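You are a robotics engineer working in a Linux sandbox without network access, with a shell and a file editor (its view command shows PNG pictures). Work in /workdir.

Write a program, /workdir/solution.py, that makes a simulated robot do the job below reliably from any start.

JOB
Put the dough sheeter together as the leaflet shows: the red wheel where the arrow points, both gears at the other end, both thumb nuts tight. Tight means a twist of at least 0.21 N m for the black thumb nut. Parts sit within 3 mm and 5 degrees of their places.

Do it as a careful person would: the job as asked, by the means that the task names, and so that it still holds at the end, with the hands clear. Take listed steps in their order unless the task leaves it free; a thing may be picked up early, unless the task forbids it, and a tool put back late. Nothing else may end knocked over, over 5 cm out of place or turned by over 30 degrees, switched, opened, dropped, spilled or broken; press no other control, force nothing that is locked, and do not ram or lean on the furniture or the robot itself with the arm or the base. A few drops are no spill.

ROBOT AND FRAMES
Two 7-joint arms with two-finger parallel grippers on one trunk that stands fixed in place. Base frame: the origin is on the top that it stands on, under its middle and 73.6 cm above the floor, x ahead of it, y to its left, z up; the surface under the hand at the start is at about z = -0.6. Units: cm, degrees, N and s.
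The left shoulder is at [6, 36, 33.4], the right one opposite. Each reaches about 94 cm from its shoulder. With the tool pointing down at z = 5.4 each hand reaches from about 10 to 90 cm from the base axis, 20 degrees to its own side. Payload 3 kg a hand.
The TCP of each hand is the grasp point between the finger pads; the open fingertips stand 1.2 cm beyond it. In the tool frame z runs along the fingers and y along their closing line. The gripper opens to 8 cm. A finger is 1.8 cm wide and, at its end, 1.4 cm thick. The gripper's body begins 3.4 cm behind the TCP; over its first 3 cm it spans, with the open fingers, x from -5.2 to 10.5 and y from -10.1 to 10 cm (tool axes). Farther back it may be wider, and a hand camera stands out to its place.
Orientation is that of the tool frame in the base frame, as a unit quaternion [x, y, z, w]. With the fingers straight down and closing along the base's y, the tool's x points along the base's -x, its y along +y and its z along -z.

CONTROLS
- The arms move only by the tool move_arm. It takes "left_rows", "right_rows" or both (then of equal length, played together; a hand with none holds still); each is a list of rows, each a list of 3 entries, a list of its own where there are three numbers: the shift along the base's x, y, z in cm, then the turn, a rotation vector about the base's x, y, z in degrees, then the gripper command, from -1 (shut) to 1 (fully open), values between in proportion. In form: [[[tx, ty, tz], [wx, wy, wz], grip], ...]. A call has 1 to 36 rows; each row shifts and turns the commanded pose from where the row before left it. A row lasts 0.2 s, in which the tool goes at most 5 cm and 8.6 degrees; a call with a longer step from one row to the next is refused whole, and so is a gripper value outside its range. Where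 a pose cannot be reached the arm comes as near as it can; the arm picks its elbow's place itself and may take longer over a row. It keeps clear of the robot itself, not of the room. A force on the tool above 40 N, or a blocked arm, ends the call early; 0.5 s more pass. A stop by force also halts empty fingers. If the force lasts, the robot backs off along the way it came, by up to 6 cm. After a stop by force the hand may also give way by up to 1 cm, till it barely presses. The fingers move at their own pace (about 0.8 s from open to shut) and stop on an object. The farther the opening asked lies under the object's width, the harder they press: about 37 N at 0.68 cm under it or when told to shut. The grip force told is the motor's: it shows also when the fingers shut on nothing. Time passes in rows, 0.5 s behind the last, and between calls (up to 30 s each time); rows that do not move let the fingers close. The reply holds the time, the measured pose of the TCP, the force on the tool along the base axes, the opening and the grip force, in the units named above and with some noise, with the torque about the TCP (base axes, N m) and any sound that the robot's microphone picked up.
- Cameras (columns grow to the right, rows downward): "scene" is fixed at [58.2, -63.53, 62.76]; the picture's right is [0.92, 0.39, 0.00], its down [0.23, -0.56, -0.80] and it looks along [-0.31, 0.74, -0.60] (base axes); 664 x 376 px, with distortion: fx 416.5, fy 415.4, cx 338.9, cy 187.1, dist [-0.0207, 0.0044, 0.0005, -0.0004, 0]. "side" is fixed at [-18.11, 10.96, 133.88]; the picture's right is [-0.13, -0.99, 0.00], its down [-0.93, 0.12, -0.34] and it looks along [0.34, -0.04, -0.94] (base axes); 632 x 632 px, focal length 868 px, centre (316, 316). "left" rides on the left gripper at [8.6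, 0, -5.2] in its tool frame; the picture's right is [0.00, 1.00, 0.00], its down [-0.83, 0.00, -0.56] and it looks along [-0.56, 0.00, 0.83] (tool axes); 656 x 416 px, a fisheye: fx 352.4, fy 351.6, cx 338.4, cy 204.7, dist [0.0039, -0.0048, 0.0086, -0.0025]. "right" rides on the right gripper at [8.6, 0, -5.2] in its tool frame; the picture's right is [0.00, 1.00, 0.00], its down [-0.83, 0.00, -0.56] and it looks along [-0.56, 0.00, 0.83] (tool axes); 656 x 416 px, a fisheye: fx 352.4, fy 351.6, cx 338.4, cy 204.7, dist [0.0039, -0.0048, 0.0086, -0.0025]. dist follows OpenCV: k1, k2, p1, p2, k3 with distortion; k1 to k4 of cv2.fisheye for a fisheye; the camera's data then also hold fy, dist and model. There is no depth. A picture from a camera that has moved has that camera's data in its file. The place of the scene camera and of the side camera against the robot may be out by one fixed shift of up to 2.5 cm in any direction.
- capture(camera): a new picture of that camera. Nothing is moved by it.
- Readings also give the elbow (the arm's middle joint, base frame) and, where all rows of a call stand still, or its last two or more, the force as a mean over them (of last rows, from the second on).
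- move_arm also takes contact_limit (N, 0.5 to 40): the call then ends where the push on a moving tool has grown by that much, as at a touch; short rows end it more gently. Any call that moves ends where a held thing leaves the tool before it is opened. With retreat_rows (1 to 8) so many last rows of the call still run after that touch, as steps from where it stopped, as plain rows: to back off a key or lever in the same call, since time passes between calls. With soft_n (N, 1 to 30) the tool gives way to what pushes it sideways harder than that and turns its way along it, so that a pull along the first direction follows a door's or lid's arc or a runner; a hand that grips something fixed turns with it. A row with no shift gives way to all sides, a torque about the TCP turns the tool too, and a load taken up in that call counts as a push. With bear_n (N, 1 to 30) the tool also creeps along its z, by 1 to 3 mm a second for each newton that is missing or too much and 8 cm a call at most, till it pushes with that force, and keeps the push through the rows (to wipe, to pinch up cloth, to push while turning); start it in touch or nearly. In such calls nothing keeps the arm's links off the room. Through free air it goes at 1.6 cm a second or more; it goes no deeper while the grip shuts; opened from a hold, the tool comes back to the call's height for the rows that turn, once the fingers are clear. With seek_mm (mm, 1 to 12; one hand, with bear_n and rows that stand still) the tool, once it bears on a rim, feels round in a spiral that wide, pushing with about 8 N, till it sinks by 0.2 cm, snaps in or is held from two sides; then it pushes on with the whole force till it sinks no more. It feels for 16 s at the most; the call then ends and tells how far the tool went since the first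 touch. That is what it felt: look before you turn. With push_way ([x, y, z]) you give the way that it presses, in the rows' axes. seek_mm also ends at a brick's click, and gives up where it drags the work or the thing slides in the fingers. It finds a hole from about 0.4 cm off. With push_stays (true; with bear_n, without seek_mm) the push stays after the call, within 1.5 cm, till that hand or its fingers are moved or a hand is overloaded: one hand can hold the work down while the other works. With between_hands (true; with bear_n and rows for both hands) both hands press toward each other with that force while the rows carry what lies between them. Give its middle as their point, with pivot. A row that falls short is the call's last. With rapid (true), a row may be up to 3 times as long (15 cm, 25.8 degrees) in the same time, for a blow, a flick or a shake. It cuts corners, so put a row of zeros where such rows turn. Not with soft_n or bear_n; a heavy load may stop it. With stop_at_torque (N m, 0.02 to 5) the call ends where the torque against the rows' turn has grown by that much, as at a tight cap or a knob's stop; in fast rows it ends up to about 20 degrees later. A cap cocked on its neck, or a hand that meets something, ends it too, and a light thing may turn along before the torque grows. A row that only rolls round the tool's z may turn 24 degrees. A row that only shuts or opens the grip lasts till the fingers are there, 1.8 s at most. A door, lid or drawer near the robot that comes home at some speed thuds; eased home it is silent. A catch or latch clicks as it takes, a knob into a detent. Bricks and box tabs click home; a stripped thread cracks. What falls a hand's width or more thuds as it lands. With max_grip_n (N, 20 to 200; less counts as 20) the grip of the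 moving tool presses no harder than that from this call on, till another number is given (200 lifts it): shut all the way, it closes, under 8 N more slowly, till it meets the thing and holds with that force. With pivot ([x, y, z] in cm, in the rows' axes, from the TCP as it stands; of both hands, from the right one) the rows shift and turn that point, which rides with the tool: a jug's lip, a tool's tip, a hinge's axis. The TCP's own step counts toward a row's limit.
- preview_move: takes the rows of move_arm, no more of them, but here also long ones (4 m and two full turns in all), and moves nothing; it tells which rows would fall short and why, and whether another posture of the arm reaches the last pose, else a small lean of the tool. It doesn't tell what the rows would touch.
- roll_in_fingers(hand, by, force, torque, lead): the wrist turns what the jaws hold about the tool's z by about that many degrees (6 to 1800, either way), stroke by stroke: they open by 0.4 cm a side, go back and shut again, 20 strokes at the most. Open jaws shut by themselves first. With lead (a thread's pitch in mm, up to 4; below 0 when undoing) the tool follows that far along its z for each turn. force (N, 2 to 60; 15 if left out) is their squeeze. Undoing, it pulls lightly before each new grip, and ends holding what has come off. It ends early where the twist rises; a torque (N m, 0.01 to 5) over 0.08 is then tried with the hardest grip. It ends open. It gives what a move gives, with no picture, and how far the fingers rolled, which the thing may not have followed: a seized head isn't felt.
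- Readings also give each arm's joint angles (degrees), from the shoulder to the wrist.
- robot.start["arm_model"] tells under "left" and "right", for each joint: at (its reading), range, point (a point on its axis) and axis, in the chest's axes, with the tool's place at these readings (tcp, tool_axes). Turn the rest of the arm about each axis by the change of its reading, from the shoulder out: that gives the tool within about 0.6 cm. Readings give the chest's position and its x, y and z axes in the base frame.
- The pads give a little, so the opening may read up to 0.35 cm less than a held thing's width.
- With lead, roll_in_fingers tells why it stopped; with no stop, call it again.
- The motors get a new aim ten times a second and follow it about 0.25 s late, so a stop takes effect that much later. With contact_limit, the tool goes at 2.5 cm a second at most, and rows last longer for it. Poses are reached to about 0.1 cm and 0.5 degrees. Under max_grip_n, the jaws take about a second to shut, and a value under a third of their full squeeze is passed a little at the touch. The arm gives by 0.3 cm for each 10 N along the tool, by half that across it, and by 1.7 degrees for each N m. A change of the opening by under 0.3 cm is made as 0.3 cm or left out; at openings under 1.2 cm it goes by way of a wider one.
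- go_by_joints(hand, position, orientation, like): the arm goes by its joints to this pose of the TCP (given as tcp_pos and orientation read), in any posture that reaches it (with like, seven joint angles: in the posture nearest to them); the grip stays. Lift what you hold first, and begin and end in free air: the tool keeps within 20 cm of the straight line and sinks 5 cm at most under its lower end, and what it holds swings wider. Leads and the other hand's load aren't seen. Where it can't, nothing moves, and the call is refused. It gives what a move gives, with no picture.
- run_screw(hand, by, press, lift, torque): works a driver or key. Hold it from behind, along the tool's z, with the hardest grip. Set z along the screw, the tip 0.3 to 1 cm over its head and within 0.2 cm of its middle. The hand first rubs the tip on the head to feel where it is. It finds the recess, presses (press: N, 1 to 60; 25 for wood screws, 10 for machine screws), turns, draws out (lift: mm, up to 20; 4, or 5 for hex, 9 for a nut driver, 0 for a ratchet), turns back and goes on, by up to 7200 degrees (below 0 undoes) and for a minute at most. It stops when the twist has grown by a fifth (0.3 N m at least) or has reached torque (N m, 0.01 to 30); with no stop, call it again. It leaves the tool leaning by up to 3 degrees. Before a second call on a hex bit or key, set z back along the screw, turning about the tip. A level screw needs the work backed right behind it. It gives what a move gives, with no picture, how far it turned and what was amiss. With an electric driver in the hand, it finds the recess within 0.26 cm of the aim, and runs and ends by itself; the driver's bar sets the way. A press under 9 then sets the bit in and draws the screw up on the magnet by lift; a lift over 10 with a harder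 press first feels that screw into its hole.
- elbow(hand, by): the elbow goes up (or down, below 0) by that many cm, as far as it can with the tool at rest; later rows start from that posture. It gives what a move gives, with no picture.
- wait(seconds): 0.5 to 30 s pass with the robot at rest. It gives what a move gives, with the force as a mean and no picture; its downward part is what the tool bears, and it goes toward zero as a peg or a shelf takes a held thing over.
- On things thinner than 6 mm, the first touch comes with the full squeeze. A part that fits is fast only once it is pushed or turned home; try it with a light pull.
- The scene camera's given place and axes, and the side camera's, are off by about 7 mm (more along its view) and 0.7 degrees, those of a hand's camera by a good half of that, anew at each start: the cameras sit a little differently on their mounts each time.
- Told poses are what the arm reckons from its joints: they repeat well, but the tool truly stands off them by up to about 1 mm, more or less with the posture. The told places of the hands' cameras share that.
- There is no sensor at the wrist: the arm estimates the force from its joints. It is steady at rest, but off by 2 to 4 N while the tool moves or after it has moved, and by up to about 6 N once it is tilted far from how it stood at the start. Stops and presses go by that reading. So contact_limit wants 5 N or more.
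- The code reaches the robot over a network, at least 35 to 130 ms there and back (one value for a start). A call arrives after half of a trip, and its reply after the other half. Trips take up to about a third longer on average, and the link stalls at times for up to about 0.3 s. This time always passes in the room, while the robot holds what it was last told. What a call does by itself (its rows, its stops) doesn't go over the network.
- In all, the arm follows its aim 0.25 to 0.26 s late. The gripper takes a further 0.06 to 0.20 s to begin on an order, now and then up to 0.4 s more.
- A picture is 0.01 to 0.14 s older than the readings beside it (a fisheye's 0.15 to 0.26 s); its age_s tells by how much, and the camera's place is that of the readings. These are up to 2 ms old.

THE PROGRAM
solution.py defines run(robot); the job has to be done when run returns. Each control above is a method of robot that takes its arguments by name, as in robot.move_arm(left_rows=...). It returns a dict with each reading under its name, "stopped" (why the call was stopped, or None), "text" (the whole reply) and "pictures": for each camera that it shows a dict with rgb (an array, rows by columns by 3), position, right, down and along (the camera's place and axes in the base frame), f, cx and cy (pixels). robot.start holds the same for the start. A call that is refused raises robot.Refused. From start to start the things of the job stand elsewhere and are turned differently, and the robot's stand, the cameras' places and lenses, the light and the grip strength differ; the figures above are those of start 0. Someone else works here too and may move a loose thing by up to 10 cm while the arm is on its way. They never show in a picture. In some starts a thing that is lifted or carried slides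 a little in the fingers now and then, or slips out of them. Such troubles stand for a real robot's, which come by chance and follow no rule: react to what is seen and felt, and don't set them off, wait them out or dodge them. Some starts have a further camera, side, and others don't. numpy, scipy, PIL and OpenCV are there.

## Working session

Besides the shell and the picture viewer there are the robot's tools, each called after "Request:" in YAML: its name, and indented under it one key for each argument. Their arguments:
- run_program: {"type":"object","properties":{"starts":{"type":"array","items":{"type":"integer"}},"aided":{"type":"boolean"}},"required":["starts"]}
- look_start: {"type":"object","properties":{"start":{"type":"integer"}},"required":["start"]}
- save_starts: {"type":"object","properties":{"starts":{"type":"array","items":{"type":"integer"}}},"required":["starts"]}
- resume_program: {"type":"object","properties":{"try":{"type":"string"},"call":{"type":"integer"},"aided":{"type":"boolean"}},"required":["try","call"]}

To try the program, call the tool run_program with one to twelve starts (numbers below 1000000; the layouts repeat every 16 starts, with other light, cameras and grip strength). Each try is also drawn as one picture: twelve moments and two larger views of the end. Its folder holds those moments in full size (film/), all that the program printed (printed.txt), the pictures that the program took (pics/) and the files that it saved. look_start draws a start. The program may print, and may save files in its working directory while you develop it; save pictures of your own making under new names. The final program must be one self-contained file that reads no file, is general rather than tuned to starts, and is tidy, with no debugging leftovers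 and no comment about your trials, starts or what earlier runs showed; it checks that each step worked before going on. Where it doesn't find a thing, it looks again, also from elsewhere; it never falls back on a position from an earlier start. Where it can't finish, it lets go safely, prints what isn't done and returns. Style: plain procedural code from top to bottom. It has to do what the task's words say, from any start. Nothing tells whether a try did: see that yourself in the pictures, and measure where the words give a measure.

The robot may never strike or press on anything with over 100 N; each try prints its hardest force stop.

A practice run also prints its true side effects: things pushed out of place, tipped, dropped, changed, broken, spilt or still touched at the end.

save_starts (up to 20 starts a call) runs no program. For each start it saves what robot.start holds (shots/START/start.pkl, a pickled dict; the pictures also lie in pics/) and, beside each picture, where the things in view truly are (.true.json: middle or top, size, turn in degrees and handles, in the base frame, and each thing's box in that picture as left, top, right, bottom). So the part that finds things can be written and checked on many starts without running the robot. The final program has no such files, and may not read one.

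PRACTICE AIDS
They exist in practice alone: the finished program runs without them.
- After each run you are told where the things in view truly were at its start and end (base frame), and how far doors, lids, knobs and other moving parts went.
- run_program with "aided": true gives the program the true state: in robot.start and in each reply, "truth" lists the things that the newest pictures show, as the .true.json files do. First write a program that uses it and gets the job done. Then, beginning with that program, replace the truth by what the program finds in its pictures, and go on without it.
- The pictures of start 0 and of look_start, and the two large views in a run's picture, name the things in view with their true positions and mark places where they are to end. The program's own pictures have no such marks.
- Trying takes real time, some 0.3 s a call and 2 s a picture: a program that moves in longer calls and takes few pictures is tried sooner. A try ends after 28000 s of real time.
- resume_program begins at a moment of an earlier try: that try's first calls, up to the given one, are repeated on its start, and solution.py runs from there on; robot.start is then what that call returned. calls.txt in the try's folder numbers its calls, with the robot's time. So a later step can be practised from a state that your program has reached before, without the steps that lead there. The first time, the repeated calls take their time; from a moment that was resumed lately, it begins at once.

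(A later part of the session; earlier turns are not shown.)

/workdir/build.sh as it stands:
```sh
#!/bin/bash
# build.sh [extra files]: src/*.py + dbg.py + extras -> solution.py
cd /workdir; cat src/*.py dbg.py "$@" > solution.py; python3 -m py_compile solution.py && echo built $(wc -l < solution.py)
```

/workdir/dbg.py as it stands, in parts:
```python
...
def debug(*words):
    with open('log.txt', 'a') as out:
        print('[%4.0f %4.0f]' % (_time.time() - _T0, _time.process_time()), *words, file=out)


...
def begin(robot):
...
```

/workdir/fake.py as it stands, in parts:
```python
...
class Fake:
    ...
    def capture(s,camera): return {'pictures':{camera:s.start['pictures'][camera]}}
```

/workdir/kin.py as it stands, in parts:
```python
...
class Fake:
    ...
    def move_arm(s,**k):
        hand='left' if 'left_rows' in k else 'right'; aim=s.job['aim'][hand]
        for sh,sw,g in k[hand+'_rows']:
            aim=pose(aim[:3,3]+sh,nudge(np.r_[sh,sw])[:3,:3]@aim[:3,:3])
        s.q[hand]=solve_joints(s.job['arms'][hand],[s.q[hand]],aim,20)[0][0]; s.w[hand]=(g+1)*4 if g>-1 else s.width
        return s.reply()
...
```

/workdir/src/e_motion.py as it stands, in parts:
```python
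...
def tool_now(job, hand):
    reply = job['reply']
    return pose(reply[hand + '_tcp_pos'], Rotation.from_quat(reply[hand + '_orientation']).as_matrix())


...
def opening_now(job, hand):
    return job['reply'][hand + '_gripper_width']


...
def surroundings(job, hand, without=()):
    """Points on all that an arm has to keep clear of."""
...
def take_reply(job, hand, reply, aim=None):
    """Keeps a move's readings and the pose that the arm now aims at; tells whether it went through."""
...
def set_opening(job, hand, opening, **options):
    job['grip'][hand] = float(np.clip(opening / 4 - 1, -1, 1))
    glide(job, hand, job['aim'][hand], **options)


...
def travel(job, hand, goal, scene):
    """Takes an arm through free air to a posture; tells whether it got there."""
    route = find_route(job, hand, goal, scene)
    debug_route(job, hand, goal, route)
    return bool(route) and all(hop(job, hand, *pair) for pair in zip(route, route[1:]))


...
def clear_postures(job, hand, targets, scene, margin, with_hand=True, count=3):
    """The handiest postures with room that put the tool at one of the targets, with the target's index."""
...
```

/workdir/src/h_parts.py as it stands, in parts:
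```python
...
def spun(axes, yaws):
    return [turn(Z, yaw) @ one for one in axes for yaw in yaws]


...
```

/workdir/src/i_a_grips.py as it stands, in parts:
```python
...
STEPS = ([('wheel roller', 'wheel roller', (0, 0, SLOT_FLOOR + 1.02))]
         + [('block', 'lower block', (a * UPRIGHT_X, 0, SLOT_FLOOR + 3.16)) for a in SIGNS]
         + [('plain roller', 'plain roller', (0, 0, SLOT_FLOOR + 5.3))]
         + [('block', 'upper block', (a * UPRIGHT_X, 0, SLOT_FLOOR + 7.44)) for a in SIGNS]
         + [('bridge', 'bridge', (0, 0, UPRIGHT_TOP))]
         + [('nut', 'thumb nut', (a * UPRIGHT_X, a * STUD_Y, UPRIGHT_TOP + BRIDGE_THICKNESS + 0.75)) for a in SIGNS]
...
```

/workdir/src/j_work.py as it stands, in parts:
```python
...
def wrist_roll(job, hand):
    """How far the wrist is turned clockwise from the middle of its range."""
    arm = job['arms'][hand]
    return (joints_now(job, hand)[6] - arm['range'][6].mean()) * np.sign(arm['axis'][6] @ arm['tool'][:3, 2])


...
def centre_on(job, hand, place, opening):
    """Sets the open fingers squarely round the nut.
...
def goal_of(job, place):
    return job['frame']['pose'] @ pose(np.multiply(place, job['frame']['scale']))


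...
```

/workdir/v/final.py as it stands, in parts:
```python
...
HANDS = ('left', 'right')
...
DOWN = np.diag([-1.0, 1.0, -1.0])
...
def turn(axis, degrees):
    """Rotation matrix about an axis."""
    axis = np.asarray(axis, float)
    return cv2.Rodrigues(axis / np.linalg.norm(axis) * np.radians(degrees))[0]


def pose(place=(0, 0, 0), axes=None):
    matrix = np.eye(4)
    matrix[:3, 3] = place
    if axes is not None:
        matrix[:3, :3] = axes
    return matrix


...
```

```bash
cd /workdir && for f in x_nut3.py x_nut4.py x_nut5.py rs.py; do echo "=== $f"; cat $f; done; ls -d runs/*  | sed 's/_start.*//' | uniq -c | tail -20
```

```text
=== x_nut3.py


def run(robot):
    job = resumed(robot)
    hand = job['held']['hand']
    job['held'] = None
    job['reply'] = robot.wait(seconds=0.5)
    job['aim'][hand] = tool_now(job, hand)
    first = tool_now(job, hand)
    def show(tag, look):
        r = job['reply']
        now = tool_now(job, hand)
        debug(tag, 'turned', rotation_vector(now[:3, :3] @ first[:3, :3].T), 'M', r[hand + '_moment'], 'w', r[hand + '_gripper_width'], r[hand + '_grasp_force'], 'stop', r['stopped'], r['text'].split('chest axes')[-1][60:],
              [t['yaw'] for t in robot.capture(camera=hand).get('truth', []) if 'nut' in t['name'] and t['centre'][2] > 10] if look else '')
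    show('start', 1)
    def roll(by, grip):
        job['reply'] = robot.move_arm(**{hand + '_rows': [[[0, 0, 0], [0, 0, by / 2], grip]] * 2})
    roll(4, 0.12); show('free back', 0)
    roll(-4, 0.12); show('free on', 0)
    roll(0, -1); show('shut', 1)
    for k in range(12):
        roll(-1, -1); show('step', k % 2)
    for k in range(14):
        roll(-3, -1); show('step', 1)
    for k in range(14):
        roll(2, -1); show('undo', k % 2)
=== x_nut4.py


def run(robot):
    job = begin(robot)
    hand = 'left'
    goal = goal_of(job, STEPS[7][2])
    job['reply'] = robot.wait(seconds=0.5)
    place = goal[:3, 3] + Z * 1.03

    def trial(tag, off=(0, 0, 0), **kw):
        set_opening(job, hand, 3.9)
        steady(job, hand, pose(place + off, turn(Z, heading(-job['aim'][hand][:3, 0])) @ DOWN))
        before, t0 = tool_now(job, hand), job['reply']['clock']
        take_reply(job, hand, robot.roll_in_fingers(hand=hand, **kw))
        job['grip'][hand] = opening_now(job, hand) / 4 - 1
        r, now = job['reply'], tool_now(job, hand)
        view = take_view(job, hand)
        at, share = fit_thing(job, [view], make_thing('nut', goal, job['frame']['scale']), goal, (0.05, 0.05, 0.3, 0.3, 0.3, 0.01))
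        debug(tag, kw, 'took', round(r['clock'] - t0), 'drift', now[:3, 3] - before[:3, 3], rotation_vector(now[:3, :3] @ before[:3, :3].T), 'w', opening_now(job, hand), joints_now(job, hand), view['name'])
        debug('    ', r['stopped'], '|', r['text'].split('chest axes')[-1][50:].replace('\n', ' '), [(t['centre'], t['yaw']) for t in robot.capture(camera=hand).get('truth', []) if 'nut' in t['name'] and t['centre'][2] > 10])
    trial('a', by=360, force=15, lead=1.25)
    trial('b', by=360, force=15, lead=1.25)
    trial('c', by=360, force=15, lead=1.25, torque=0.08)
    trial('d', by=720, force=15, lead=1.25, torque=0.36)
    trial('e', by=720, force=15, lead=1.25, torque=0.36)
    trial('f', by=360, force=30, lead=1.25)
    trial('g', by=360, force=15, lead=1.25, torque=0.2)
    trial('h', by=720, force=15, lead=1.25, torque=0.6)
=== x_nut5.py


def run(robot):
    job = begin(robot)
    hand = job['busy']
    job['reply'] = robot.wait(seconds=0.5)
    job['aim'][hand] = tool_now(job, hand)
    goal = min((goal_of(job, STEPS[k][2]) for k in (7, 8)), key=lambda g: distance(g, tool_now(job, hand)))
    def yaw():
        T = [t for t in robot.capture(camera=hand).get('truth', []) if 'nut' in t['name'] and np.linalg.norm(np.array(t['centre']) - goal[:3, 3]) < 2]
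        return T[0]
    debug(yaw())
    def centre(h=1.0): centre_on(job, hand, goal[:3, 3] + Z * h, 3.9)
    def roll(**kw):
        centre()
        take_reply(job, hand, robot.roll_in_fingers(hand=hand, lead=1.25, **kw))
        job['grip'][hand] = opening_now(job, hand) / 4 - 1
        debug('roll', kw, job['reply']['fingers rolled'], job['reply']['stopped'], yaw()['yaw'])
    def spin(deg, step):
        n = int(np.ceil(abs(deg) / step))
        aim = job['aim'][hand] @ pose(axes=turn(Z, deg))
        take_reply(job, hand, robot.move_arm(**{hand + '_rows': [[[0, 0, 0], [0, 0, -deg / n], job['grip'][hand]]] * n}), aim)
    def back():
        set_opening(job, hand, 3.9); spin(-100 - wrist_roll(job, hand) + 0.01, 20)
    roll(by=400, force=18, torque=0.08)
    back(); centre(); spin(4, 2); debug('idle', job['reply'][hand + '_moment']); set_opening(job, hand, 0)
    for k in range(40):
        spin(3, 3); debug('step', k, job['reply'][hand + '_moment'][2], yaw()['yaw'])
    back(); roll(by=150, force=18, torque=0.27)
    centre(); debug('tighten', tighten(job, hand), yaw()['yaw'])
    for h, step in ((1.0, 4), (1.0, 8), (1.0, 20), (0.7, 8), (0.5, 8)):
        back(); centre(h); set_opening(job, hand, 0); spin(70, step); debug('spin', h, step, job['reply'][hand + '_moment'], job['reply'][hand + '_wrist_force'], yaw()['yaw'])
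    back(); roll(by=100, force=40, torque=0.6)
=== rs.py
"""rs.py run mark [extra.py]: builds solution.py to resume at a checkpoint; prints the call number."""
import sys,pickle,glob,base64,zlib,subprocess,re
r=sys.argv[1]; d=glob.glob('/workdir/runs/%s*'%r)[0]
j=pickle.load(open('%s/c%02d.pkl'%(d,int(sys.argv[2])),'rb'))
for t in j['things']: t['model']={k:v for k,v in t['model'].items() if k in('solids','spacing')}
for t in j['things']:
    import numpy as np
    if t['model']['solids'].shape[1]==8: t['model']['solids']=np.c_[t['model']['solids'],np.zeros(len(t['model']['solids']))]
clock=j['reply']['clock']
calls=[l.split() for l in open(d+'/calls.txt') if re.match(r'\d+ [\d.]+ s wait',l)]
c=min(calls,key=lambda c:abs(float(c[1])-clock))
open('/workdir/v/resume.py','w').write('\n\nimport base64 as _b, zlib as _z\nRESUME = _z.decompress(_b.b64decode(%r))\n'%base64.b64encode(zlib.compress(pickle.dumps(j))))
subprocess.run(['/workdir/build.sh','v/resume.py']+sys.argv[3:])
print('try',d.split('/')[-1],'call',c[0],'clock',clock,c[1])
      1 runs/014
      1 runs/015
      1 runs/016
      1 runs/017
      4 runs/018
      1 runs/019
     12 runs/020
     10 runs/021
      1 runs/022
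      1 runs/023
      1 runs/024
      1 runs/025
     10 runs/026
      1 runs/027
     10 runs/029
      1 runs/030
     10 runs/031
      1 runs/032
     10 runs/033
     10 runs/034
```

```bash
cd /workdir && for s in 49 51; do echo == $s; grep -E "checkpoint|closed|twists|nut height|seated " runs/034_start$s/log.txt | tail -26 | sed -e 's/ \+/ /g' | cut -c1-150; done; grep -l "true yaw\|yaw" runs/*/log.txt | head
```

```text
== 49
[ 683 61] closed 1.32 1.3 [-1.7, 1.5, -0.1] 25.2
[ 723 61] seated ['v103', 'v104'] 0.56 [ 0.08 -0.12 -0.02] 0.18
[ 723 61] == checkpoint 11 step 7 clock 669.2 MB 310
[ 742 62] closed 2.73 2.7 [-1.9, 0.5, 0.4] 26.2
[ 750 63] put in nut height 4.5 entry 1.23 short 0 tilt 0 [ 50.98 -5.59 0. 147.6 -0.2 37.54 84.09]
[ 821 63] nut height v113 0.35 0.56 [ 0.02 -0.01 0.38]
[ 866 63] nut height v114 0.13 0.53 [-0.04 0.03 0.17]
[ 900 63] nut height v115 0.1 0.55 [0. 0.07 0.05]
[ 927 63] twists -0.12 [ 0.33 0.31 0.28 0.3 0.25 0.13 0.18 0.11 0. 0.14 0.12 0.15 -0.04 -0.04 0.25 0.33 0.39 0.46 0.37]
[ 934 64] seated ['v116', 'v117'] 0.58 [0.03 0.02 0.14] 0.19
[ 935 64] == checkpoint 12 step 8 clock 896.1 MB 310
[ 955 65] closed 2.7 2.7 [-1.4, 1.3, 0.1] 25.6
[ 964 65] put in nut height 4.5 entry 1.23 short 0 tilt 1 [ 33.61 -16.54 0. 160.25 -1.15 36.03 67.49]
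[1039 66] nut height v126 0.35 0.59 [ 0.02 -0.07 0.37]
[1104 66] nut height v127 0.23 0.61 [-0.01 -0.06 0.25]
[1147 66] nut height v128 0.08 0.57 [ 0.02 -0.02 0.09]
[1179 66] twists -0.09 [ 0.23 0.02 0.05 0.18 0.06 -0.04 0.09 0.23 0.32 0.44 0.28 0.28 0.28 0.16 0.19 0.16 0.06 0.23 0.2 0.02 0.02 -0.15 0.14 0.29]
[1186 66] seated ['v129', 'v130'] 0.64 [0.01 0.02 0.04] 0.06
[1187 66] == checkpoint 13 step 9 clock 1166.7 MB 310
[1201 68] closed 0.42 0.46 [-1.0, 0.5, 0.0] 25.7
[1227 69] seated ['v139', 'v140'] 0.74 [ 0.05 -0.01 0.15] 0.19
[1228 69] == checkpoint 14 step 10 clock 1226.5 MB 310
[1241 70] closed 0.42 0.46 [0.3, 3.6, -0.5] 26.0
[1260 71] == checkpoint 15 step 10 clock 1285.6 MB 310
[1275 73] closed 0.42 0.46 [-0.3, 0.7, 0.4] 26.2
[1302 74] seated ['v157', 'v158'] 0.69 [-0.01 -0.01 0.07] 0.13
== 51
[ 559 54] == checkpoint 8 step 6 clock 495.6 MB 309
[ 576 56] closed 1.41 1.39 [1.0, 0.1, 1.2] 29.3
[ 609 57] seated ['v090', 'v091'] 0.57 [0.02 0.02 0. ] 0.06
[ 610 57] == checkpoint 9 step 7 clock 543.0 MB 309
[ 631 59] closed 2.97 2.89 [0.7, -0.6, -0.4] 29.0
[ 641 59] put in nut height 4.5 entry 1.31 short 0 tilt 1 [ 59.06 5.62 0. 133.17 0.62 40.47 -31.45]
[ 716 59] nut height v100 0.57 0.58 [ 0.01 -0.02 0.6 ]
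[ 760 59] nut height v101 0.35 0.58 [ 0.04 -0.01 0.34]
[ 830 59] nut height v102 0.1 0.54 [0. 0.01 0.13]
[ 852 59] nut height v103 0.13 0.54 [-0.01 0.05 0.1 ]
[ 872 59] twists 0.03 [0.41 0.2 0.29 0.38 0.28 0.28 0.12 0.36 0.33 0.29 0.29 0.12 0. 0.3 0.41]
[ 879 60] seated ['v104', 'v105'] 0.59 [-0.05 0.03 0.15] 0.21
[ 879 60] == checkpoint 10 step 8 clock 819.0 MB 309
[ 901 62] closed 2.9 2.89 [1.2, -0.4, -0.5] 29.4
[ 914 62] put in nut height 4.5 entry 1.31 short 0 tilt 1 [ 43.84 -8.23 0. 150.31 1.2 37.26 -47.16]
[ 992 62] nut height v114 0.51 0.57 [0.05 0.05 0.56]
[1036 62] nut height v115 0.31 0.6 [0.04 0.07 0.31]
[1088 62] nut height v116 0.12 0.58 [0.02 0.09 0.1 ]
[1117 63] twists 0.15 [0.32 0.25 0.21 0.17 0.14 0.15 0.03 0.14 0.13 0.1 0. 0.04 0.11 0.24 0.24 0.32 0.37 0.25 0.13 0.11 0.02 0.03 0.04 0.03]
[1124 63] seated ['v117', 'v118'] 0.54 [0.02 0.02 0.08] 0.12
[1125 63] == checkpoint 11 step 9 clock 1080.1 MB 309
[1137 64] closed 0.44 0.49 [0.1, 0.8, 0.7] 29.0
[1165 65] seated ['v127', 'v128'] 0.64 [ 0.02 -0.01 0.15] 0.22
[1165 65] == checkpoint 12 step 10 clock 1137.7 MB 309
[1179 66] closed 0.44 0.49 [1.1, -2.5, 0.9] 29.2
[1203 67] seated ['v137', 'v138'] 0.68 [-0.08 -0.12 0.09] 0.2
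runs/015_start3/log.txt
runs/030_start16/log.txt
```

```bash
cd /workdir && cut -c1-220 runs/030_start16/log.txt; echo; cut -c1-200 runs/015_start3/log.txt | sed -e 's/ \+/ /g' | head -60
```

```text
[ 889    4] {'name': 'black thumb nut', 'centre': [35.0, -6.9, 14.2], 'size': [3.0, 3.0, 1.5], 'yaw': -90.0, 'tilt': 0, 'foot_top_z': [13.5, 15.0]}
[ 927    4] roll {'by': 400, 'force': 18, 'torque': 0.08} 400.0 None -130.0
[ 932    4] idle [0.16, -0.07, 0.15]
[ 937    4] step 0 0.07 -134.0
[ 939    4] step 1 0.18 -137.0
[ 941    4] step 2 0.11 -140.0
[ 943    4] step 3 0.11 -143.0
[ 945    4] step 4 0.06 -145.0
[ 947    4] step 5 0.02 -149.0
[ 949    4] step 6 0.08 -152.0
[ 951    4] step 7 0.04 -155.0
[ 953    4] step 8 0.08 -158.0
[ 955    4] step 9 0.08 -161.0
[ 957    4] step 10 0.17 -164.0
[ 959    4] step 11 0.19 -167.0
[ 961    4] step 12 0.19 -170.0
[ 963    4] step 13 0.08 -173.0
[ 965    4] step 14 0.08 -176.0
[ 967    4] step 15 0.11 -179.0
[ 969    4] step 16 0.14 178.0
[ 970    4] step 17 0.04 175.0
[ 972    4] step 18 0.09 173.0
[ 974    4] step 19 0.16 170.0
[ 976    4] step 20 0.17 166.0
[ 979    4] step 21 0.13 164.0
[ 981    4] step 22 0.19 160.0
[ 983    4] step 23 0.12 158.0
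[ 986    5] step 24 0.16 155.0
[ 988    5] step 25 0.1 152.0
[ 990    5] step 26 0.34 149.0
[ 993    5] step 27 0.28 146.0
[ 995    5] step 28 0.42 144.0
[ 997    5] step 29 0.39 141.0
[ 999    5] step 30 0.43 139.0
[1001    5] step 31 0.36 139.0
[1004    5] step 32 0.42 139.0
[1006    5] step 33 0.39 139.0
[1008    5] step 34 0.39 139.0
[1010    5] step 35 0.34 139.0
[1012    5] step 36 0.29 139.0
[1014    5] step 37 0.19 139.0
[1016    5] step 38 0.09 139.0
[1020    5] step 39 0.21 139.0
[1039    5]   ! run roll right the twist at the wrist rose to the torque asked for [35.1  -6.89 15.19] off [0. 0. 0.] 0.0 F [0.9, -0.3, 1.8] w 4.49
[1040    5] roll {'by': 150, 'force': 18, 'torque': 0.27} 2.0 the twist at the wrist rose to the torque asked for 139.0
[1064    5] twists 0.03 [ 0.3   0.33  0.38  0.3   0.24  0.17  0.25  0.27  0.19  0.12  0.11 -0.03  0.15  0.43  0.44]
[1066    5] tighten 0.38 138.0
[1077    5] spin 1.0 4 [-0.05, -0.03, 0.53] [-2.4, -4.3, 3.2] 137.0
[1087    5] spin 1.0 8 [0.15, 0.24, 0.24] [0.4, -0.6, 1.9] 137.0
[1095    5] spin 1.0 20 [0.2, -0.08, 0.31] [1.5, -1.5, 1.3] 135.0
[1103    5] spin 0.7 8 [0.12, -0.15, 0.21] [2.0, 0.5, 0.9] 135.0
[1113    5] spin 0.5 8 [0.17, 0.14, 0.46] [1.0, 0.0, 2.2] 134.0
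[1128    5] roll {'by': 100, 'force': 40, 'torque': 0.6} 100.0 None 134.0

[ 53 4] start nut over goal [0.17 0.01 0.59] F [1.8, -0.3, 1.4] M [-0.01, 0.0, 0.04] w 4.51 j [82.8, 11.5, -23.5, 133.2, 7.9, 36.8, 63.5] stop None t 803.8
[ 53 4] {'stopped': None, 'clock': 803.8, 'pictures': {}}
[ 53 4] : [[1.0, 0.0, 0.0], [0.0, 1.0, 0.0], [0.0, 0.0, 1.0]]
[ 54 4] seen 0.53 [0.08 0.03 0.54]
[ 54 4] [{'name': 'black thumb nut', 'centre': [35.9, 38.2, 1.4], 'size': [3.1, 3.1, 1.5], 'yaw': 156.0, 'tilt': 0, 'foot_top_z': [0.6, 2.2]}, {'name': 'black thumb nut', 'centre': [32.6, 8.5, 15.
[ 98 4] rolled nut over goal [0.15 0.03 0.37] F [2.3, -1.2, 1.9] M [0.09, 0.0, 0.11] w 4.51 j [69.3, 11.0, -10.1, 133.2, 4.2, 36.4, 66.4] stop None t 856.7
[ 98 4] {'stopped': None, 'clock': 856.7, 'fingers rolled': 720.0, 'strokes': 5, 'pictures': {}}
[ 98 4] : [[1.0, 0.0, 0.0], [0.0, 1.0, 0.0], [0.0, 0.0, 1.0]]
fingers rolled: 720.0
strokes: 5
[ 99 4] seen 0.57 [0.09 0.04 0.25]
[ 100 4] [{'name': 'black thumb nut', 'centre': [35.9, 38.2, 1.4], 'size': [3.1, 3.1, 1.5], 'yaw': 156.0, 'tilt': 0, 'foot_top_z': [0.6, 2.2]}, {'name': 'black thumb nut', 'centre': [32.6, 8.5, 14.
[ 145 4] rolled nut over goal [ 0.15 0.01 -0.01] F [1.7, 0.2, 1.1] M [-0.09, 0.03, 0.12] w 4.51 j [49.2, 11.6, 9.6, 133.1, -2.5, 36.1, 72.1] stop None t 908.7
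[ 145 4] {'stopped': None, 'clock': 908.7, 'fingers rolled': 720.0, 'strokes': 5, 'pictures': {}}
[ 145 4] : [[1.0, 0.0, 0.0], [0.0, 1.0, 0.0], [0.0, 0.0, 1.0]]
fingers rolled: 720.0
strokes: 5
[ 146 4] seen 0.57 [0.08 0.02 0.03]
[ 147 4] [{'name': 'black thumb nut', 'centre': [35.9, 38.2, 1.4], 'size': [3.1, 3.1, 1.5], 'yaw': 156.0, 'tilt': 0, 'foot_top_z': [0.6, 2.2]}, {'name': 'black thumb nut', 'centre': [32.6, 8.5, 14.
[ 178 4] rolled nut over goal [-0.1 0.04 -0.17] F [0.8, -0.5, 0.9] M [-0.08, -0.04, 0.13] w 4.51 j [24.8, 13.9, 33.6, 133.1, -12.6, 36.3, -83.9] stop the twist at the wrist rose to the torque ask
[ 178 4] {'stopped': 'the twist at the wrist rose to the torque asked for', 'clock': 944.0, 'fingers rolled': 239.0, 'strokes': 4, 'pictures': {}}
[ 178 4] : [[1.0, 0.0, 0.0], [0.0, 1.0, 0.0], [0.0, 0.0, 1.0]]
fingers rolled: 239.0
strokes: 4
stopped: the twist at the wrist rose to the torque asked for
[ 179 4] seen 0.51 [-0.08 0.08 -0.09]
[ 180 4] [{'name': 'black thumb nut', 'centre': [35.9, 38.2, 1.4], 'size': [3.1, 3.1, 1.5], 'yaw': 156.0, 'tilt': 0, 'foot_top_z': [0.6, 2.2]}, {'name': 'black thumb nut', 'centre': [32.6, 8.5, 14.
```

```bash
cd /workdir && cat > x_nut6.py <<'EOF'


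def run(robot):
    job = begin(robot)
    hand = job['busy']
    job['reply'] = robot.wait(seconds=0.5)
    for h in HANDS:
        job['aim'][h] = tool_now(job, h)
    goal = goal_of(job, STEPS[8][2])
    place = goal[:3, 3] + Z
    def yaw():
        T = [t for t in robot.capture(camera=hand).get('truth', []) if 'nut' in t['name'] and np.linalg.norm(np.array(t['centre']) - goal[:3, 3]) < 2]
        return T[0]['yaw']
    def spin(deg, step):
        n = int(np.ceil(abs(deg) / step))
        aim = job['aim'][hand] @ pose(axes=turn(Z, deg))
        take_reply(job, hand, robot.move_arm(**{hand + '_rows': [[[0, 0, 0], [0, 0, -deg / n], job['grip'][hand]]] * n}), aim)
    scene = surroundings(job, hand)
    targets = [pose(place + 5 * Z, axes) for axes in spun([DOWN], range(0, 360, 45))]
    any(travel(job, hand, joints, scene) for joints, _ in clear_postures(job, hand, targets, scene, 1.0))
    centre_on(job, hand, place, 3.9)
    spin(20 - wrist_roll(job, hand) + 0.01, 20)
    centre_on(job, hand, place, 3.9)
    debug('as left', yaw())
    for cycle in range(3):
        set_opening(job, hand, 0)
        spin(-70, 20)
        debug('undone', yaw())
        set_opening(job, hand, 3.9); centre_on(job, hand, place, 3.9); set_opening(job, hand, 0)
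        for k in range(40):
            spin(2, 2); debug('step', cycle, k, job['reply'][hand + '_moment'][2], yaw())
        set_opening(job, hand, 3.9); spin(-27, 20); centre_on(job, hand, place, 3.9)
EOF
python3 rs.py 034_start49 13 x_nut6.py
```

```text
built 2773
try 034_start49 call 532 clock 1166.7 1166.7
```

Request:
resume_program:
  try: "034_start49"
  call: 532
  aided: true

```text
start 49: the program ran to its end; ended at 1330 s after 290 calls; force stops 0; side effects: none; picture: runs/035_start49/film.png
truly, at the start (base frame, cm): wheel roller middle [27.0, -20.5, 2.8], turned 173.0 degrees; plain roller middle [29.5, -40.4, 4.7], turned -120.0 degrees; brass block middle [38.8, 31.6, 2.0], turned -149.0 degrees; brass block middle [24.7, 19.0, 2.0], turned -36.0 degrees; brass block middle [17.1, -5.7, 1.0], turned 6.0 degrees; brass block middle [14.2, 3.9, 1.0], turned -116.0 degrees; green bridge middle [35.4, 19.0, 3.0], turned 62.0 degrees; white feed plate middle [58.3, 20.7, 1.1], turned 78.0 degrees; white feed plate middle [43.2, -36.3, 1.1], turned -124.0 degrees; black thumb nut middle [28.6, 26.3, 1.6], turned 77.0 degrees; black thumb nut middle [49.4, -0.1, 0.7], turned 170.0 degrees; leaflet middle [62.7, -11.5, 13.4], turned -92.0 degrees
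truly, at the end (base frame, cm): wheel roller middle [35.4, -10.0, 5.2], turned -93.0 degrees; plain roller middle [35.6, -8.0, 9.2], turned -93.0 degrees; brass block middle [35.1, -15.5, 11.2], turned 87.0 degrees; brass block middle [35.9, -1.7, 11.2], turned -93.0 degrees; brass block middle [35.1, -15.5, 7.2], turned 87.0 degrees; brass block middle [35.8, -1.8, 7.2], turned -93.0 degrees; green bridge middle [35.5, -8.7, 13.7], turned -94.0 degrees; white feed plate middle [58.3, 20.7, 1.1], turned 78.0 degrees; white feed plate middle [43.2, -36.3, 1.1], turned -124.0 degrees; black thumb nut middle [37.1, -15.6, 13.8], turned -12.0 degrees; black thumb nut middle [33.9, -1.7, 13.8], turned 113.0 degrees; leaflet middle [62.7, -11.5, 13.4], turned -92.0 degrees; roller rest middle [25.4, -38.9, 2.4], turned -120.0 degrees; sheeter parts board middle [29.1, 21.9, 0.8], turned -103.0 degrees
```

```bash
cd /workdir && grep -v step runs/035_start49/log.txt | cut -c1-200; for c in 0 1 2; do grep "step $c" runs/035_start49/log.txt | awk '{printf "%s:%s  ", $NF, $(NF-1)} END {print "\n"}'; done
```

```text
[ 920    4] as left -12.0
[ 926    5] undone 52.0
[1032    5] undone 39.0
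[1140    6] undone 56.0
51.0:-0.13  49.0:-0.05  46.0:-0.15  45.0:-0.11  43.0:-0.26  41.0:-0.21  38.0:-0.28  37.0:-0.12  35.0:0.02  33.0:0.11  30.0:-0.1  29.0:-0.06  27.0:-0.07  24.0:-0.14  23.0:-0.04  20.0:-0.1  19.0:-0.1  17.0:-0.16  14.0:-0.21  13.0:-0.09  11.0:-0.15  9.0:-0.18  7.0:-0.1  5.0:-0.1  3.0:-0.17  1.0:-0.03  -1.0:0.07  -2.0:0.13  -4.0:0.05  -6.0:-0.03  -7.0:0.11  -9.0:0.17  -10.0:0.18  -12.0:0.16  -12.0:0.19  -12.0:0.17  -12.0:0.32  -12.0:0.08  -12.0:0.16  -12.0:0.17  

37.0:-0.13  35.0:-0.09  33.0:0.02  31.0:-0.03  29.0:-0.06  27.0:-0.08  25.0:-0.17  23.0:-0.14  21.0:-0.12  19.0:-0.12  17.0:-0.09  15.0:-0.12  13.0:-0.08  11.0:-0.09  9.0:-0.12  7.0:-0.06  5.0:0.06  3.0:0.01  2.0:-0.15  0.0:-0.04  -2.0:-0.06  -4.0:0.08  -5.0:0.05  -7.0:0.11  -8.0:0.18  -10.0:0.24  -10.0:0.16  -10.0:0.2  -10.0:0.11  -11.0:0.16  -11.0:0.13  -11.0:0.09  -11.0:0.11  -11.0:0.04  -11.0:0.07  -11.0:-0.08  -11.0:-0.1  -11.0:-0.03  -11.0:-0.13  -11.0:0.22  

54.0:-0.17  52.0:-0.18  50.0:-0.11  48.0:-0.15  46.0:0.01  44.0:-0.07  42.0:-0.07  40.0:-0.16  38.0:-0.08  36.0:-0.01  34.0:-0.16  32.0:-0.15  30.0:-0.13  28.0:-0.16  26.0:-0.12  24.0:-0.07  22.0:-0.13  20.0:-0.08  18.0:-0.21  16.0:-0.11  14.0:-0.17  12.0:-0.17  10.0:-0.12  8.0:0.11  7.0:-0.07  5.0:0.02  3.0:0.02  1.0:0.11  -1.0:0.11  -3.0:0.04  -4.0:0.1  -6.0:0.17  -7.0:0.22  -9.0:0.29  -11.0:0.22  -12.0:0.19  -12.0:0.11  -12.0:0.02  -12.0:0.23  -12.0:0.03  
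```

```bash
cd /workdir; grep -n "" runs/034_start53/log.txt | awk -F'[][]' '{split($2,a," "); if (a[1]>=500 && a[1]<=690) print}' | sed -e 's/ \+/ /g' | cut -c1-210; for d in runs/03[134]_start* runs/029_start*; do echo -n "$(basename $d | sed 's/.*start//'):$(grep -m1 '\] closed' $d/log.txt | awk '{print $NF}') "; done
```

```text
122:[ 506 51] seated ['v070', 'v071'] 0.48 [-0.07 -0.06 -0.05] 0.2
123:[ 507 51] == checkpoint 7 step 5 clock 440.2 MB 310
124:[ 514 53] inspect block ['v072', 'v073'] 0.47 [19.25 30.78 2.05] [-0.13 0.05 0.1 ] [-0. 0. 1.]
125:[ 514 53] neighbour nut [20.27 36.26] 1.0
126:[ 514 53] neighbour nut [26.01 18.76] 1.0
127:[ 514 53] neighbour bridge [35.15 35.57] 1.0
128:[ 515 53] plan block right exact 23.4 tilt 30 [-0. 0.96 0.77] 3.3 18.0 0
129:[ 524 54] still there v074 0.67 None [ 0.13 -0.07 -0. ] 0.9
130:[ 530 54] still there v075 0.41 1.0 [ 0.48 0.05 -0.02] 0.4
131:[ 532 54] take right True [ 0.03 -0.02 0.03]
132:[ 534 54] closed 2.11 2.13 [-0.5, 0.8, 5.1] 35.1
133:[ 541 54] lifted 2.08 [-1.3, 1.2, -0.1] [-0.06, -0.01, -0.04]
134:[ 542 54] seat v076 0.5 [ 0.03 0.06 -0.01] [-0.13 0.9 0.09]
135:[ 545 54] put in block height 7.5 entry 2.13 short 0.6982329778323213 tilt 31 [ 41.69 11.17 0. 124.24 19.53 70.75 -153.08]
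136:[ 546 54] seat v077 0.56 [-0.02 0.07 0.04] [ 0.04 0.16 -0.05]
137:[ 547 54] frame v077 0.6 [ 0.12 -0.1 -0.12] [-0.02 -0.08 0.09]
138:[ 552 54] seat v078 0.55 [ 0.02 -0.02 0.03] [-0.01 -0.69 0.14]
139:[ 552 54] frame v078 0.5 [ 0.1 -0.12 -0.03] [-0.02 0. -0.2 ]
140:[ 556 54] ! push_home glide right stopped in row 9 (right hand): the force on the tool changed by as much as was asked; the commanded pose now l [37.02 -0.96 13.78] off [0.09 0.03 1.03] 0.2 F [-0.5, 0.2, 1.
141:[ 557 54] push (0, 0) [0.09 0.03 1.8 ] [-0.5, 0.2, 1.8] [0.0, -0.12, 0.17] v079
142:[ 562 54] ! push_home glide right stopped in row 9 (right hand): the force on the tool changed by as much as was asked; the commanded pose now l [36.97 -0.97 13.66] off [-0.07 0.01 0.91] 0.2 F [-0.4, 0.2, 2
143:[ 563 54] push (0, 0.12) [0.04 0.02 1.68] [-0.4, 0.2, 2.2] [0.02, -0.2, 0.1] v080
144:[ 567 54] ! push_home glide right stopped in row 9 (right hand): the force on the tool changed by as much as was asked; the commanded pose now l [36.87 -1.03 13.61] off [ 0.06 -0.03 0.86] 0.4 F [0.3, 1.0, 4
145:[ 568 54] push (0, -0.12) [-0.06 -0.04 1.63] [0.3, 1.0, 4.1] [0.11, -0.04, 0.21] v081
146:[ 573 54] ! push_home glide right stopped in row 10 (right hand): the force on the tool changed by as much as was asked; the commanded pose now [36.94 -1.12 13.52] off [ 0.01 -0.01 0.77] 0.2 F [-0.9, 0.3, 2
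147:[ 574 54] push (0.12, 0) [ 0.01 -0.13 1.54] [-0.9, 0.3, 2.8] [0.01, -0.18, -0.02] v082
148:[ 579 54] ! push_home glide right stopped in row 10 (right hand): the force on the tool changed by as much as was asked; the commanded pose now [36.89 -0.88 13.49] off [-0.03 -0.01 0.74] 0.3 F [0.0, 2.3, 3.
149:[ 580 54] push (-0.12, 0) [-0.04 0.11 1.51] [0.0, 2.3, 3.4] [-0.22, -0.27, 0.18] v083
150:[ 585 54] seat doubtful 0.38
151:[ 586 55] seat v084 0.47 [-0.33 -0.01 0.08] [ -0.8 -23.56 -0.68]
152:[ 586 55] frame v084 0.61 [ 0.11 -0.1 -0.08] [-0.03 -0.05 0.07]
153:[ 592 55] seat v085 0.58 [ 0.02 -0.01 -0.02] [ 0.06 -0.54 0.22]
154:[ 592 55] frame v085 0.56 [ 0.12 -0.04 -0.07] [-0.02 -0.05 -0.03]
155:[ 600 55] push (0, 0) [-0.03 -0.03 0.66] [-0.6, -0.2, 0.9] [0.05, -0.08, -0.03] v086
156:[ 608 56] seated ['v087', 'v088'] 0.52 [-0.03 0. -0.11] 0.19
157:[ 608 56] == checkpoint 8 step 6 clock 537.3 MB 310
158:[ 615 57] inspect bridge ['v089', 'v090'] 0.54 [35.12 35.75 1.63] [-0.03 0.18 -0.12] [0. 0. 1.]
159:[ 615 57] neighbour nut [26.01 18.76] 1.0
160:[ 615 57] neighbour nut [20.27 36.26] 1.0
161:[ 615 57] neighbour plate [55.54 35.26] 1.0
162:[ 616 58] plan bridge right exact 4.7 tilt 0 [-0. 0. 2.55] 3.3 7.5 0
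163:[ 621 58] still there v091 0.56 1.0 [-0.11 -0.18 -0. ] 0.1
164:[ 625 58] still there v092 0.53 1.0 [ 0.01 0.06 -0.02] 0.1
165:[ 627 58] take right True [-0.07 0.02 -0.07]
166:[ 629 58] closed 1.3 1.3 [0.2, 1.2, 2.6] 35.1
167:[ 634 58] lifted 1.3 [-1.4, 0.5, -0.9] [0.15, 0.03, -0.2]
168:[ 635 58] seat v093 0.62 [0.02 0.11 0.04] [-0.04 -0.29 0.08]
169:[ 640 58] put in bridge height 4.5 entry 1.96 short 0 tilt 0 [ 54.6 5.87 0. 133.88 -0.53 40.52 -38.97]
170:[ 642 58] seat v094 0.6 [ 0. 0.01 -0. ] [-0.06 -0.07 -0.08]
171:[ 642 58] frame v094 0.58 [-0. -0.11 -0. ] [-0. 0. -0.1]
172:[ 646 58] seat v095 0.56 [ 0.01 -0. -0. ] [-0.05 0.05 -0.04]
173:[ 646 58] frame v095 0.56 [ 0.01 -0.14 -0.03] [-0. -0. -0.04]
174:[ 653 58] push (0, 0) [ 0. 0.04 -0.05] [0.5, -0.1, 3.6] [0.02, 0.2, 0.23] v096
175:[ 661 59] seated ['v097', 'v098'] 0.48 [-0.01 0. -0.05] 0.15
176:[ 661 59] == checkpoint 9 step 7 clock 587.2 MB 310
177:[ 669 59] inspect nut ['v099', 'v100'] 0.6 [25.99 18.8 0.59] [-0.02 0.04 -0.12] [-0. 0. 1.]
178:[ 670 59] neighbour nut [20.27 36.26] 1.0
179:[ 670 60] plan nut right exact 7.3 tilt 0 [0. 0. 1.14] 4.7 7.5 0
180:[ 675 60] still there v101 0.53 1.0 [-0.11 -0.01 -0. ] 0.0
181:[ 678 60] still there v102 0.52 0.88 [ 0.05 -0.04 -0.01] 0.2
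182:[ 681 60] take right True [0.01 0.06 0.02]
183:[ 682 60] closed 2.76 2.69 [-0.6, 0.6, 1.7] 34.8
184:[ 687 60] lifted 2.76 [-0.5, 1.0, 0.7] [0.0, 0.04, 0.01]
185:[ 688 60] seat v103 0.63 [-0.07 0.11 0.01] [0.01 1.09 0. ]
16:20.5 20:28.5 29:35.1 31:24.6 34:32.6 36:42.0 38:28.5 40:30.6 42:36.1 45:21.6 32:31.4 33:19.1 35:32.8 38:29.1 39:43.3 41:38.0 42:35.5 43:27.7 44:25.3 46:34.0 47:36.1 48:22.0 49:26.1 50:26.6 51:28.8 52:37.1 53:34.8 54:43.9 55:39.7 56:41.6 16:21.4 17:32.9 19:23.9 23:31.1 25:42.7 27:40.3 28:25.3 30:43.8 31:24.7 37:36.6 
```

```bash
cd /workdir && grep -E "checkpoint|twists|brisk|\] rolled|\] near" runs/033_start33/log.txt | sed -e 's/ \+/ /g' | cut -c1-200 | grep -v "step [0-6] "; python3 rs.py 033_start33 $(grep -m1 "step 9 " runs/033_start33/log.txt | sed 's/.*checkpoint \([0-9]*\).*/\1/') x_nut6.py
```

```text
[ 81 9] near [35.5 -8.63 0.1 ] -92.91252905408196 0.9431400385005596 [array([-0.27, -0.26, -0.23]), array([-0.34, -0.2 , -0.11])]
[ 843 75] == checkpoint 15 step 7 clock 826.4 MB 309
[ 934 77] rolled 720 720.0 None [-0.02 0.07 1.21] 4.23 [ 21.3 6. 31.6 143.2 -6.4 32.3 -154.6]
[ 977 77] rolled 720 720.0 None [-0.02 0.07 1.07] 4.23 [ 16. 6.8 36.6 142.9 -7. 32.8 -154.8]
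[1007 77] rolled 384 182.0 the twist at the wrist rose to the torque asked for [0.05 0.09 1.01] 4.23 [ 11.2 7.2 41.1 143.3 -8.7 31.7 -118. ]
[1046 77] twists -0.12 [ 0.23 0.17 0.21 0.2 -0.09 0.04 -0.02 0.11 0.01 0.07 0.27 0.32 0.24 0.32 0.22 0.25 0.2 0.25 0.11 0.08 0.04 0.02 0.14 0.08]
[1048 77] brisk [0.09, 0.02, -0.15] [0.8, 0.6, -0.2]
[1056 77] == checkpoint 16 step 8 clock 1052.6 MB 309
[1170 79] rolled 720 720.0 None [-0.05 0.02 1.38] 4.23 [ 17.4 -9.7 17.3 161.4 6.2 27.8 74.3]
[1220 79] rolled 720 720.0 None [-0.02 -0.03 1.1 ] 4.23 [ 12.2 -9.6 22.9 161.6 7.1 26.8 74. ]
[1259 79] rolled 576 213.0 the twist at the wrist rose to the torque asked for [-0.02 -0.01 1.01] 4.23 [ 27.1 -8.6 6.7 161.2 1.9 27.4 -65.8]
[1302 79] twists 0.01 [ 0.5 0.19 0.1 0.14 0.13 -0.01 -0.03 0.1 0.09 0.07 0.15 -0.02 0.13 0.16 0.36 0.27 0.3 0.22 0.22 0.31 0.33 0.14 0.13 0.05]
[1304 79] brisk [-0.1, -0.17, 0.09] [0.3, 0.6, 0.9]
[1314 80] == checkpoint 17 step 9 clock 1290.4 MB 309
[1376 82] == checkpoint 18 step 10 clock 1351.1 MB 309
built 2773
try 033_start33 call 612 clock 1290.4 1290.4
```

```bash
cd /workdir && cat > x_nut7.py <<'EOF'


def run(robot):
    job = begin(robot)
    hand = job['busy']
    job['reply'] = robot.wait(seconds=0.5)
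    for h in HANDS:
        job['aim'][h] = tool_now(job, h)
    goal = goal_of(job, STEPS[8][2])
    place = goal[:3, 3] + Z
    def yaw():
        T = [t for t in robot.capture(camera=hand).get('truth', []) if 'nut' in t['name'] and np.linalg.norm(np.array(t['centre']) - goal[:3, 3]) < 2]
        return T[0]['yaw']
    def spin(deg, step, **kw):
        n = int(np.ceil(abs(deg) / step))
        aim = job['aim'][hand] @ pose(axes=turn(Z, deg))
        take_reply(job, hand, robot.move_arm(**{hand + '_rows': [[[0, 0, 0], [0, 0, -deg / n], job['grip'][hand]]] * n}, **kw), aim)
    def regrip(roll, h=0.0):
        set_opening(job, hand, 3.9); spin(roll - wrist_roll(job, hand) + 0.01, 20); centre_on(job, hand, place + Z * h, 3.9); set_opening(job, hand, 0)
    scene = surroundings(job, hand)
    targets = [pose(place + 5 * Z, axes) for axes in spun([DOWN], range(0, 360, 45))]
    any(travel(job, hand, joints, scene) for joints, _ in clear_postures(job, hand, targets, scene, 1.0))
    centre_on(job, hand, place, 3.9)
    debug('as left', yaw())
    for cycle in range(3):
        regrip(20 - 37 * cycle)
        spin(-50, 20)
        debug('undone', yaw())
        regrip(-40 - 37 * cycle)
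        for k in range(30):
            spin(2, 2); debug('step', cycle, k, job['reply'][hand + '_moment'][2], yaw())
    for h, step, deg in ((0, 20, 60), (0, 24, 144), (0, 8, 120), (0, 4, 100), (-0.4, 20, 60), (-0.4, 8, 120), (0.4, 20, 60), (0.4, 8, 120)):
        regrip(0); spin(-35, 20)
        regrip(-100, h); spin(40, 2); ys = [yaw()]
        for k in range(3):
            regrip(-100, h); spin(deg, step); ys.append(yaw())
        debug('variant', h, step, deg, ys, job['reply'][hand + '_grasp_force'], opening_now(job, hand))
    for force, torque in ((18, 0.27), (18, 0.4), (60, 0.6)):
        regrip(0); spin(-35, 20); ys = []
        for k in range(2):
            set_opening(job, hand, 3.9); centre_on(job, hand, place, 3.9)
            take_reply(job, hand, robot.roll_in_fingers(hand=hand, lead=1.25, by=120, force=force, torque=torque))
            job['grip'][hand] = opening_now(job, hand) / 4 - 1
            ys.append((yaw(), job['reply']['fingers rolled'], bool(job['reply']['stopped'])))
        debug('roll', force, torque, ys)
EOF
python3 rs.py 033_start33 17 x_nut7.py
```

```text
built 2786
try 033_start33 call 612 clock 1290.4 1290.4
```

Request:
resume_program:
  try: "033_start33"
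  call: 612
  aided: true

```text
start 33: the program ran to its end; ended at 1951 s after 614 calls; force stops 0; side effects: none; picture: runs/036_start33/film.png
truly, at the start (base frame, cm): wheel roller middle [27.0, -20.5, 2.8], turned 173.0 degrees; plain roller middle [29.4, -40.4, 4.7], turned -120.0 degrees; brass block middle [38.8, 31.5, 2.0], turned -149.0 degrees; brass block middle [24.7, 19.0, 2.0], turned -36.0 degrees; brass block middle [17.1, -5.7, 1.0], turned 6.0 degrees; brass block middle [14.2, 3.9, 1.0], turned -116.0 degrees; green bridge middle [35.4, 19.0, 3.0], turned 62.0 degrees; white feed plate middle [58.3, 20.6, 1.1], turned 78.0 degrees; white feed plate middle [43.2, -36.3, 1.1], turned -124.0 degrees; black thumb nut middle [28.6, 26.3, 1.6], turned 77.0 degrees; black thumb nut middle [49.4, -0.1, 0.7], turned 170.0 degrees; leaflet middle [62.7, -11.5, 13.4], turned -92.0 degrees; sheeter parts board middle [29.1, 21.9, 0.8], turned -103.0 degrees; roller rest middle [25.3, -38.8, 2.4], turned -120.0 degrees
truly, at the end (base frame, cm): wheel roller middle [35.4, -10.0, 5.2], turned -93.0 degrees; plain roller middle [35.6, -7.9, 9.2], turned -93.0 degrees; brass block middle [35.1, -15.5, 11.2], turned 88.0 degrees; brass block middle [35.9, -1.8, 11.2], turned -93.0 degrees; brass block middle [35.9, -1.7, 7.2], turned 87.0 degrees; brass block middle [35.1, -15.5, 7.2], turned 87.0 degrees; green bridge middle [35.6, -8.6, 13.7], turned -93.0 degrees; white feed plate middle [58.3, 20.6, 1.1], turned 78.0 degrees; white feed plate middle [43.2, -36.3, 1.1], turned -124.0 degrees; black thumb nut middle [37.1, -15.6, 13.8], turned -22.0 degrees; black thumb nut middle [33.9, -1.7, 13.8], turned 138.0 degrees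; leaflet middle [62.7, -11.5, 13.4], turned -92.0 degrees; roller rest middle [25.3, -38.8, 2.4], turned -120.0 degrees; sheeter parts board middle [29.1, 21.9, 0.8], turned -103.0 degrees
```

```bash
cd /workdir && grep -v "\] step" runs/036_start33/log.txt | cut -c1-200; for c in 0 1 2; do grep "step $c" runs/036_start33/log.txt | awk '{printf "%s:%s  ", $NF, $(NF-1)} END {print "\n"}'; done
```

```text
[ 971    4] as left -10.0
[ 978    4] undone -8.0
[1076    5] undone 39.0
[1164    5] undone 44.0
[1287    6] variant 0 20 60 [2.0, -6.0, -7.0, -9.0] 19.8 2.77
[1337    6] variant 0 24 144 [-7.0, -10.0, -13.0, -16.0] 19.3 2.74
[1399    6] variant 0 8 120 [-16.0, -17.0, -17.0, -17.0] 20.1 2.74
[1469    6] variant 0 4 100 [-18.0, -18.0, -18.0, -19.0] 19.9 2.77
[1518    6] variant -0.4 20 60 [-19.0, -19.0, -19.0, -19.0] 20.0 2.77
[1583    7] variant -0.4 8 120 [-19.0, -20.0, -20.0, -20.0] 20.2 2.74
[1627    7] variant 0.4 20 60 [-20.0, -20.0, -20.0, -20.0] 19.8 2.72
[1683    7] variant 0.4 8 120 [-20.0, -20.0, -21.0, -21.0] 20.3 2.72
[1719    7]   ! <module> run right the twist at the wrist rose to the torque asked for [ 37.08 -15.58  14.76] off [0. 0. 0.] 0.0 F [1.4, 1.6, 0.6] w 4.23
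[1737    7]   ! <module> run right the twist at the wrist rose to the torque asked for [ 37.13 -15.55  14.75] off [0. 0. 0.] 0.0 F [0.3, 1.8, 1.2] w 4.23
[1738    7] roll 18 0.27 [(-21.0, 60.0, True), (-21.0, 0.0, True)]
[1784    7] roll 18 0.4 [(-21.0, 120.0, False), (-22.0, 120.0, False)]
[1829    7] roll 60 0.6 [(-22.0, 120.0, False), (-22.0, 120.0, False)]
-8.0:0.18  -8.0:0.29  -8.0:0.29  -8.0:0.27  -8.0:0.01  -8.0:0.15  -8.0:0.0  -8.0:-0.02  -8.0:0.03  -8.0:0.29  -8.0:0.3  -9.0:0.41  -9.0:0.28  -9.0:0.36  -9.0:0.22  -9.0:0.28  -9.0:0.3  -9.0:0.2  -9.0:0.16  -9.0:0.1  -9.0:0.01  -9.0:0.08  -9.0:0.03  -9.0:0.05  -9.0:0.01  -9.0:0.13  -9.0:0.19  -10.0:0.23  -10.0:0.43  -10.0:0.37  

37.0:0.02  35.0:0.08  33.0:0.0  31.0:-0.04  29.0:0.04  27.0:-0.11  25.0:-0.03  23.0:-0.06  21.0:0.04  19.0:0.07  17.0:0.04  15.0:0.23  13.0:0.18  11.0:0.16  9.0:0.19  8.0:0.02  7.0:0.24  7.0:0.21  7.0:0.18  7.0:-0.01  7.0:0.14  5.0:0.16  4.0:0.33  2.0:0.4  1.0:0.39  -1.0:0.33  -2.0:0.25  -4.0:0.29  -5.0:0.5  -7.0:0.47  

42.0:0.04  40.0:-0.09  38.0:-0.05  35.0:0.07  34.0:0.03  32.0:-0.09  30.0:-0.03  28.0:0.07  26.0:0.04  24.0:0.11  22.0:0.0  20.0:0.06  18.0:-0.05  16.0:-0.14  14.0:-0.03  12.0:0.0  10.0:0.06  8.0:0.13  6.0:0.19  5.0:0.21  5.0:0.18  5.0:0.12  5.0:0.11  5.0:0.04  5.0:0.05  5.0:-0.02  4.0:0.02  2.0:0.26  1.0:0.18  0.0:0.21  
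```

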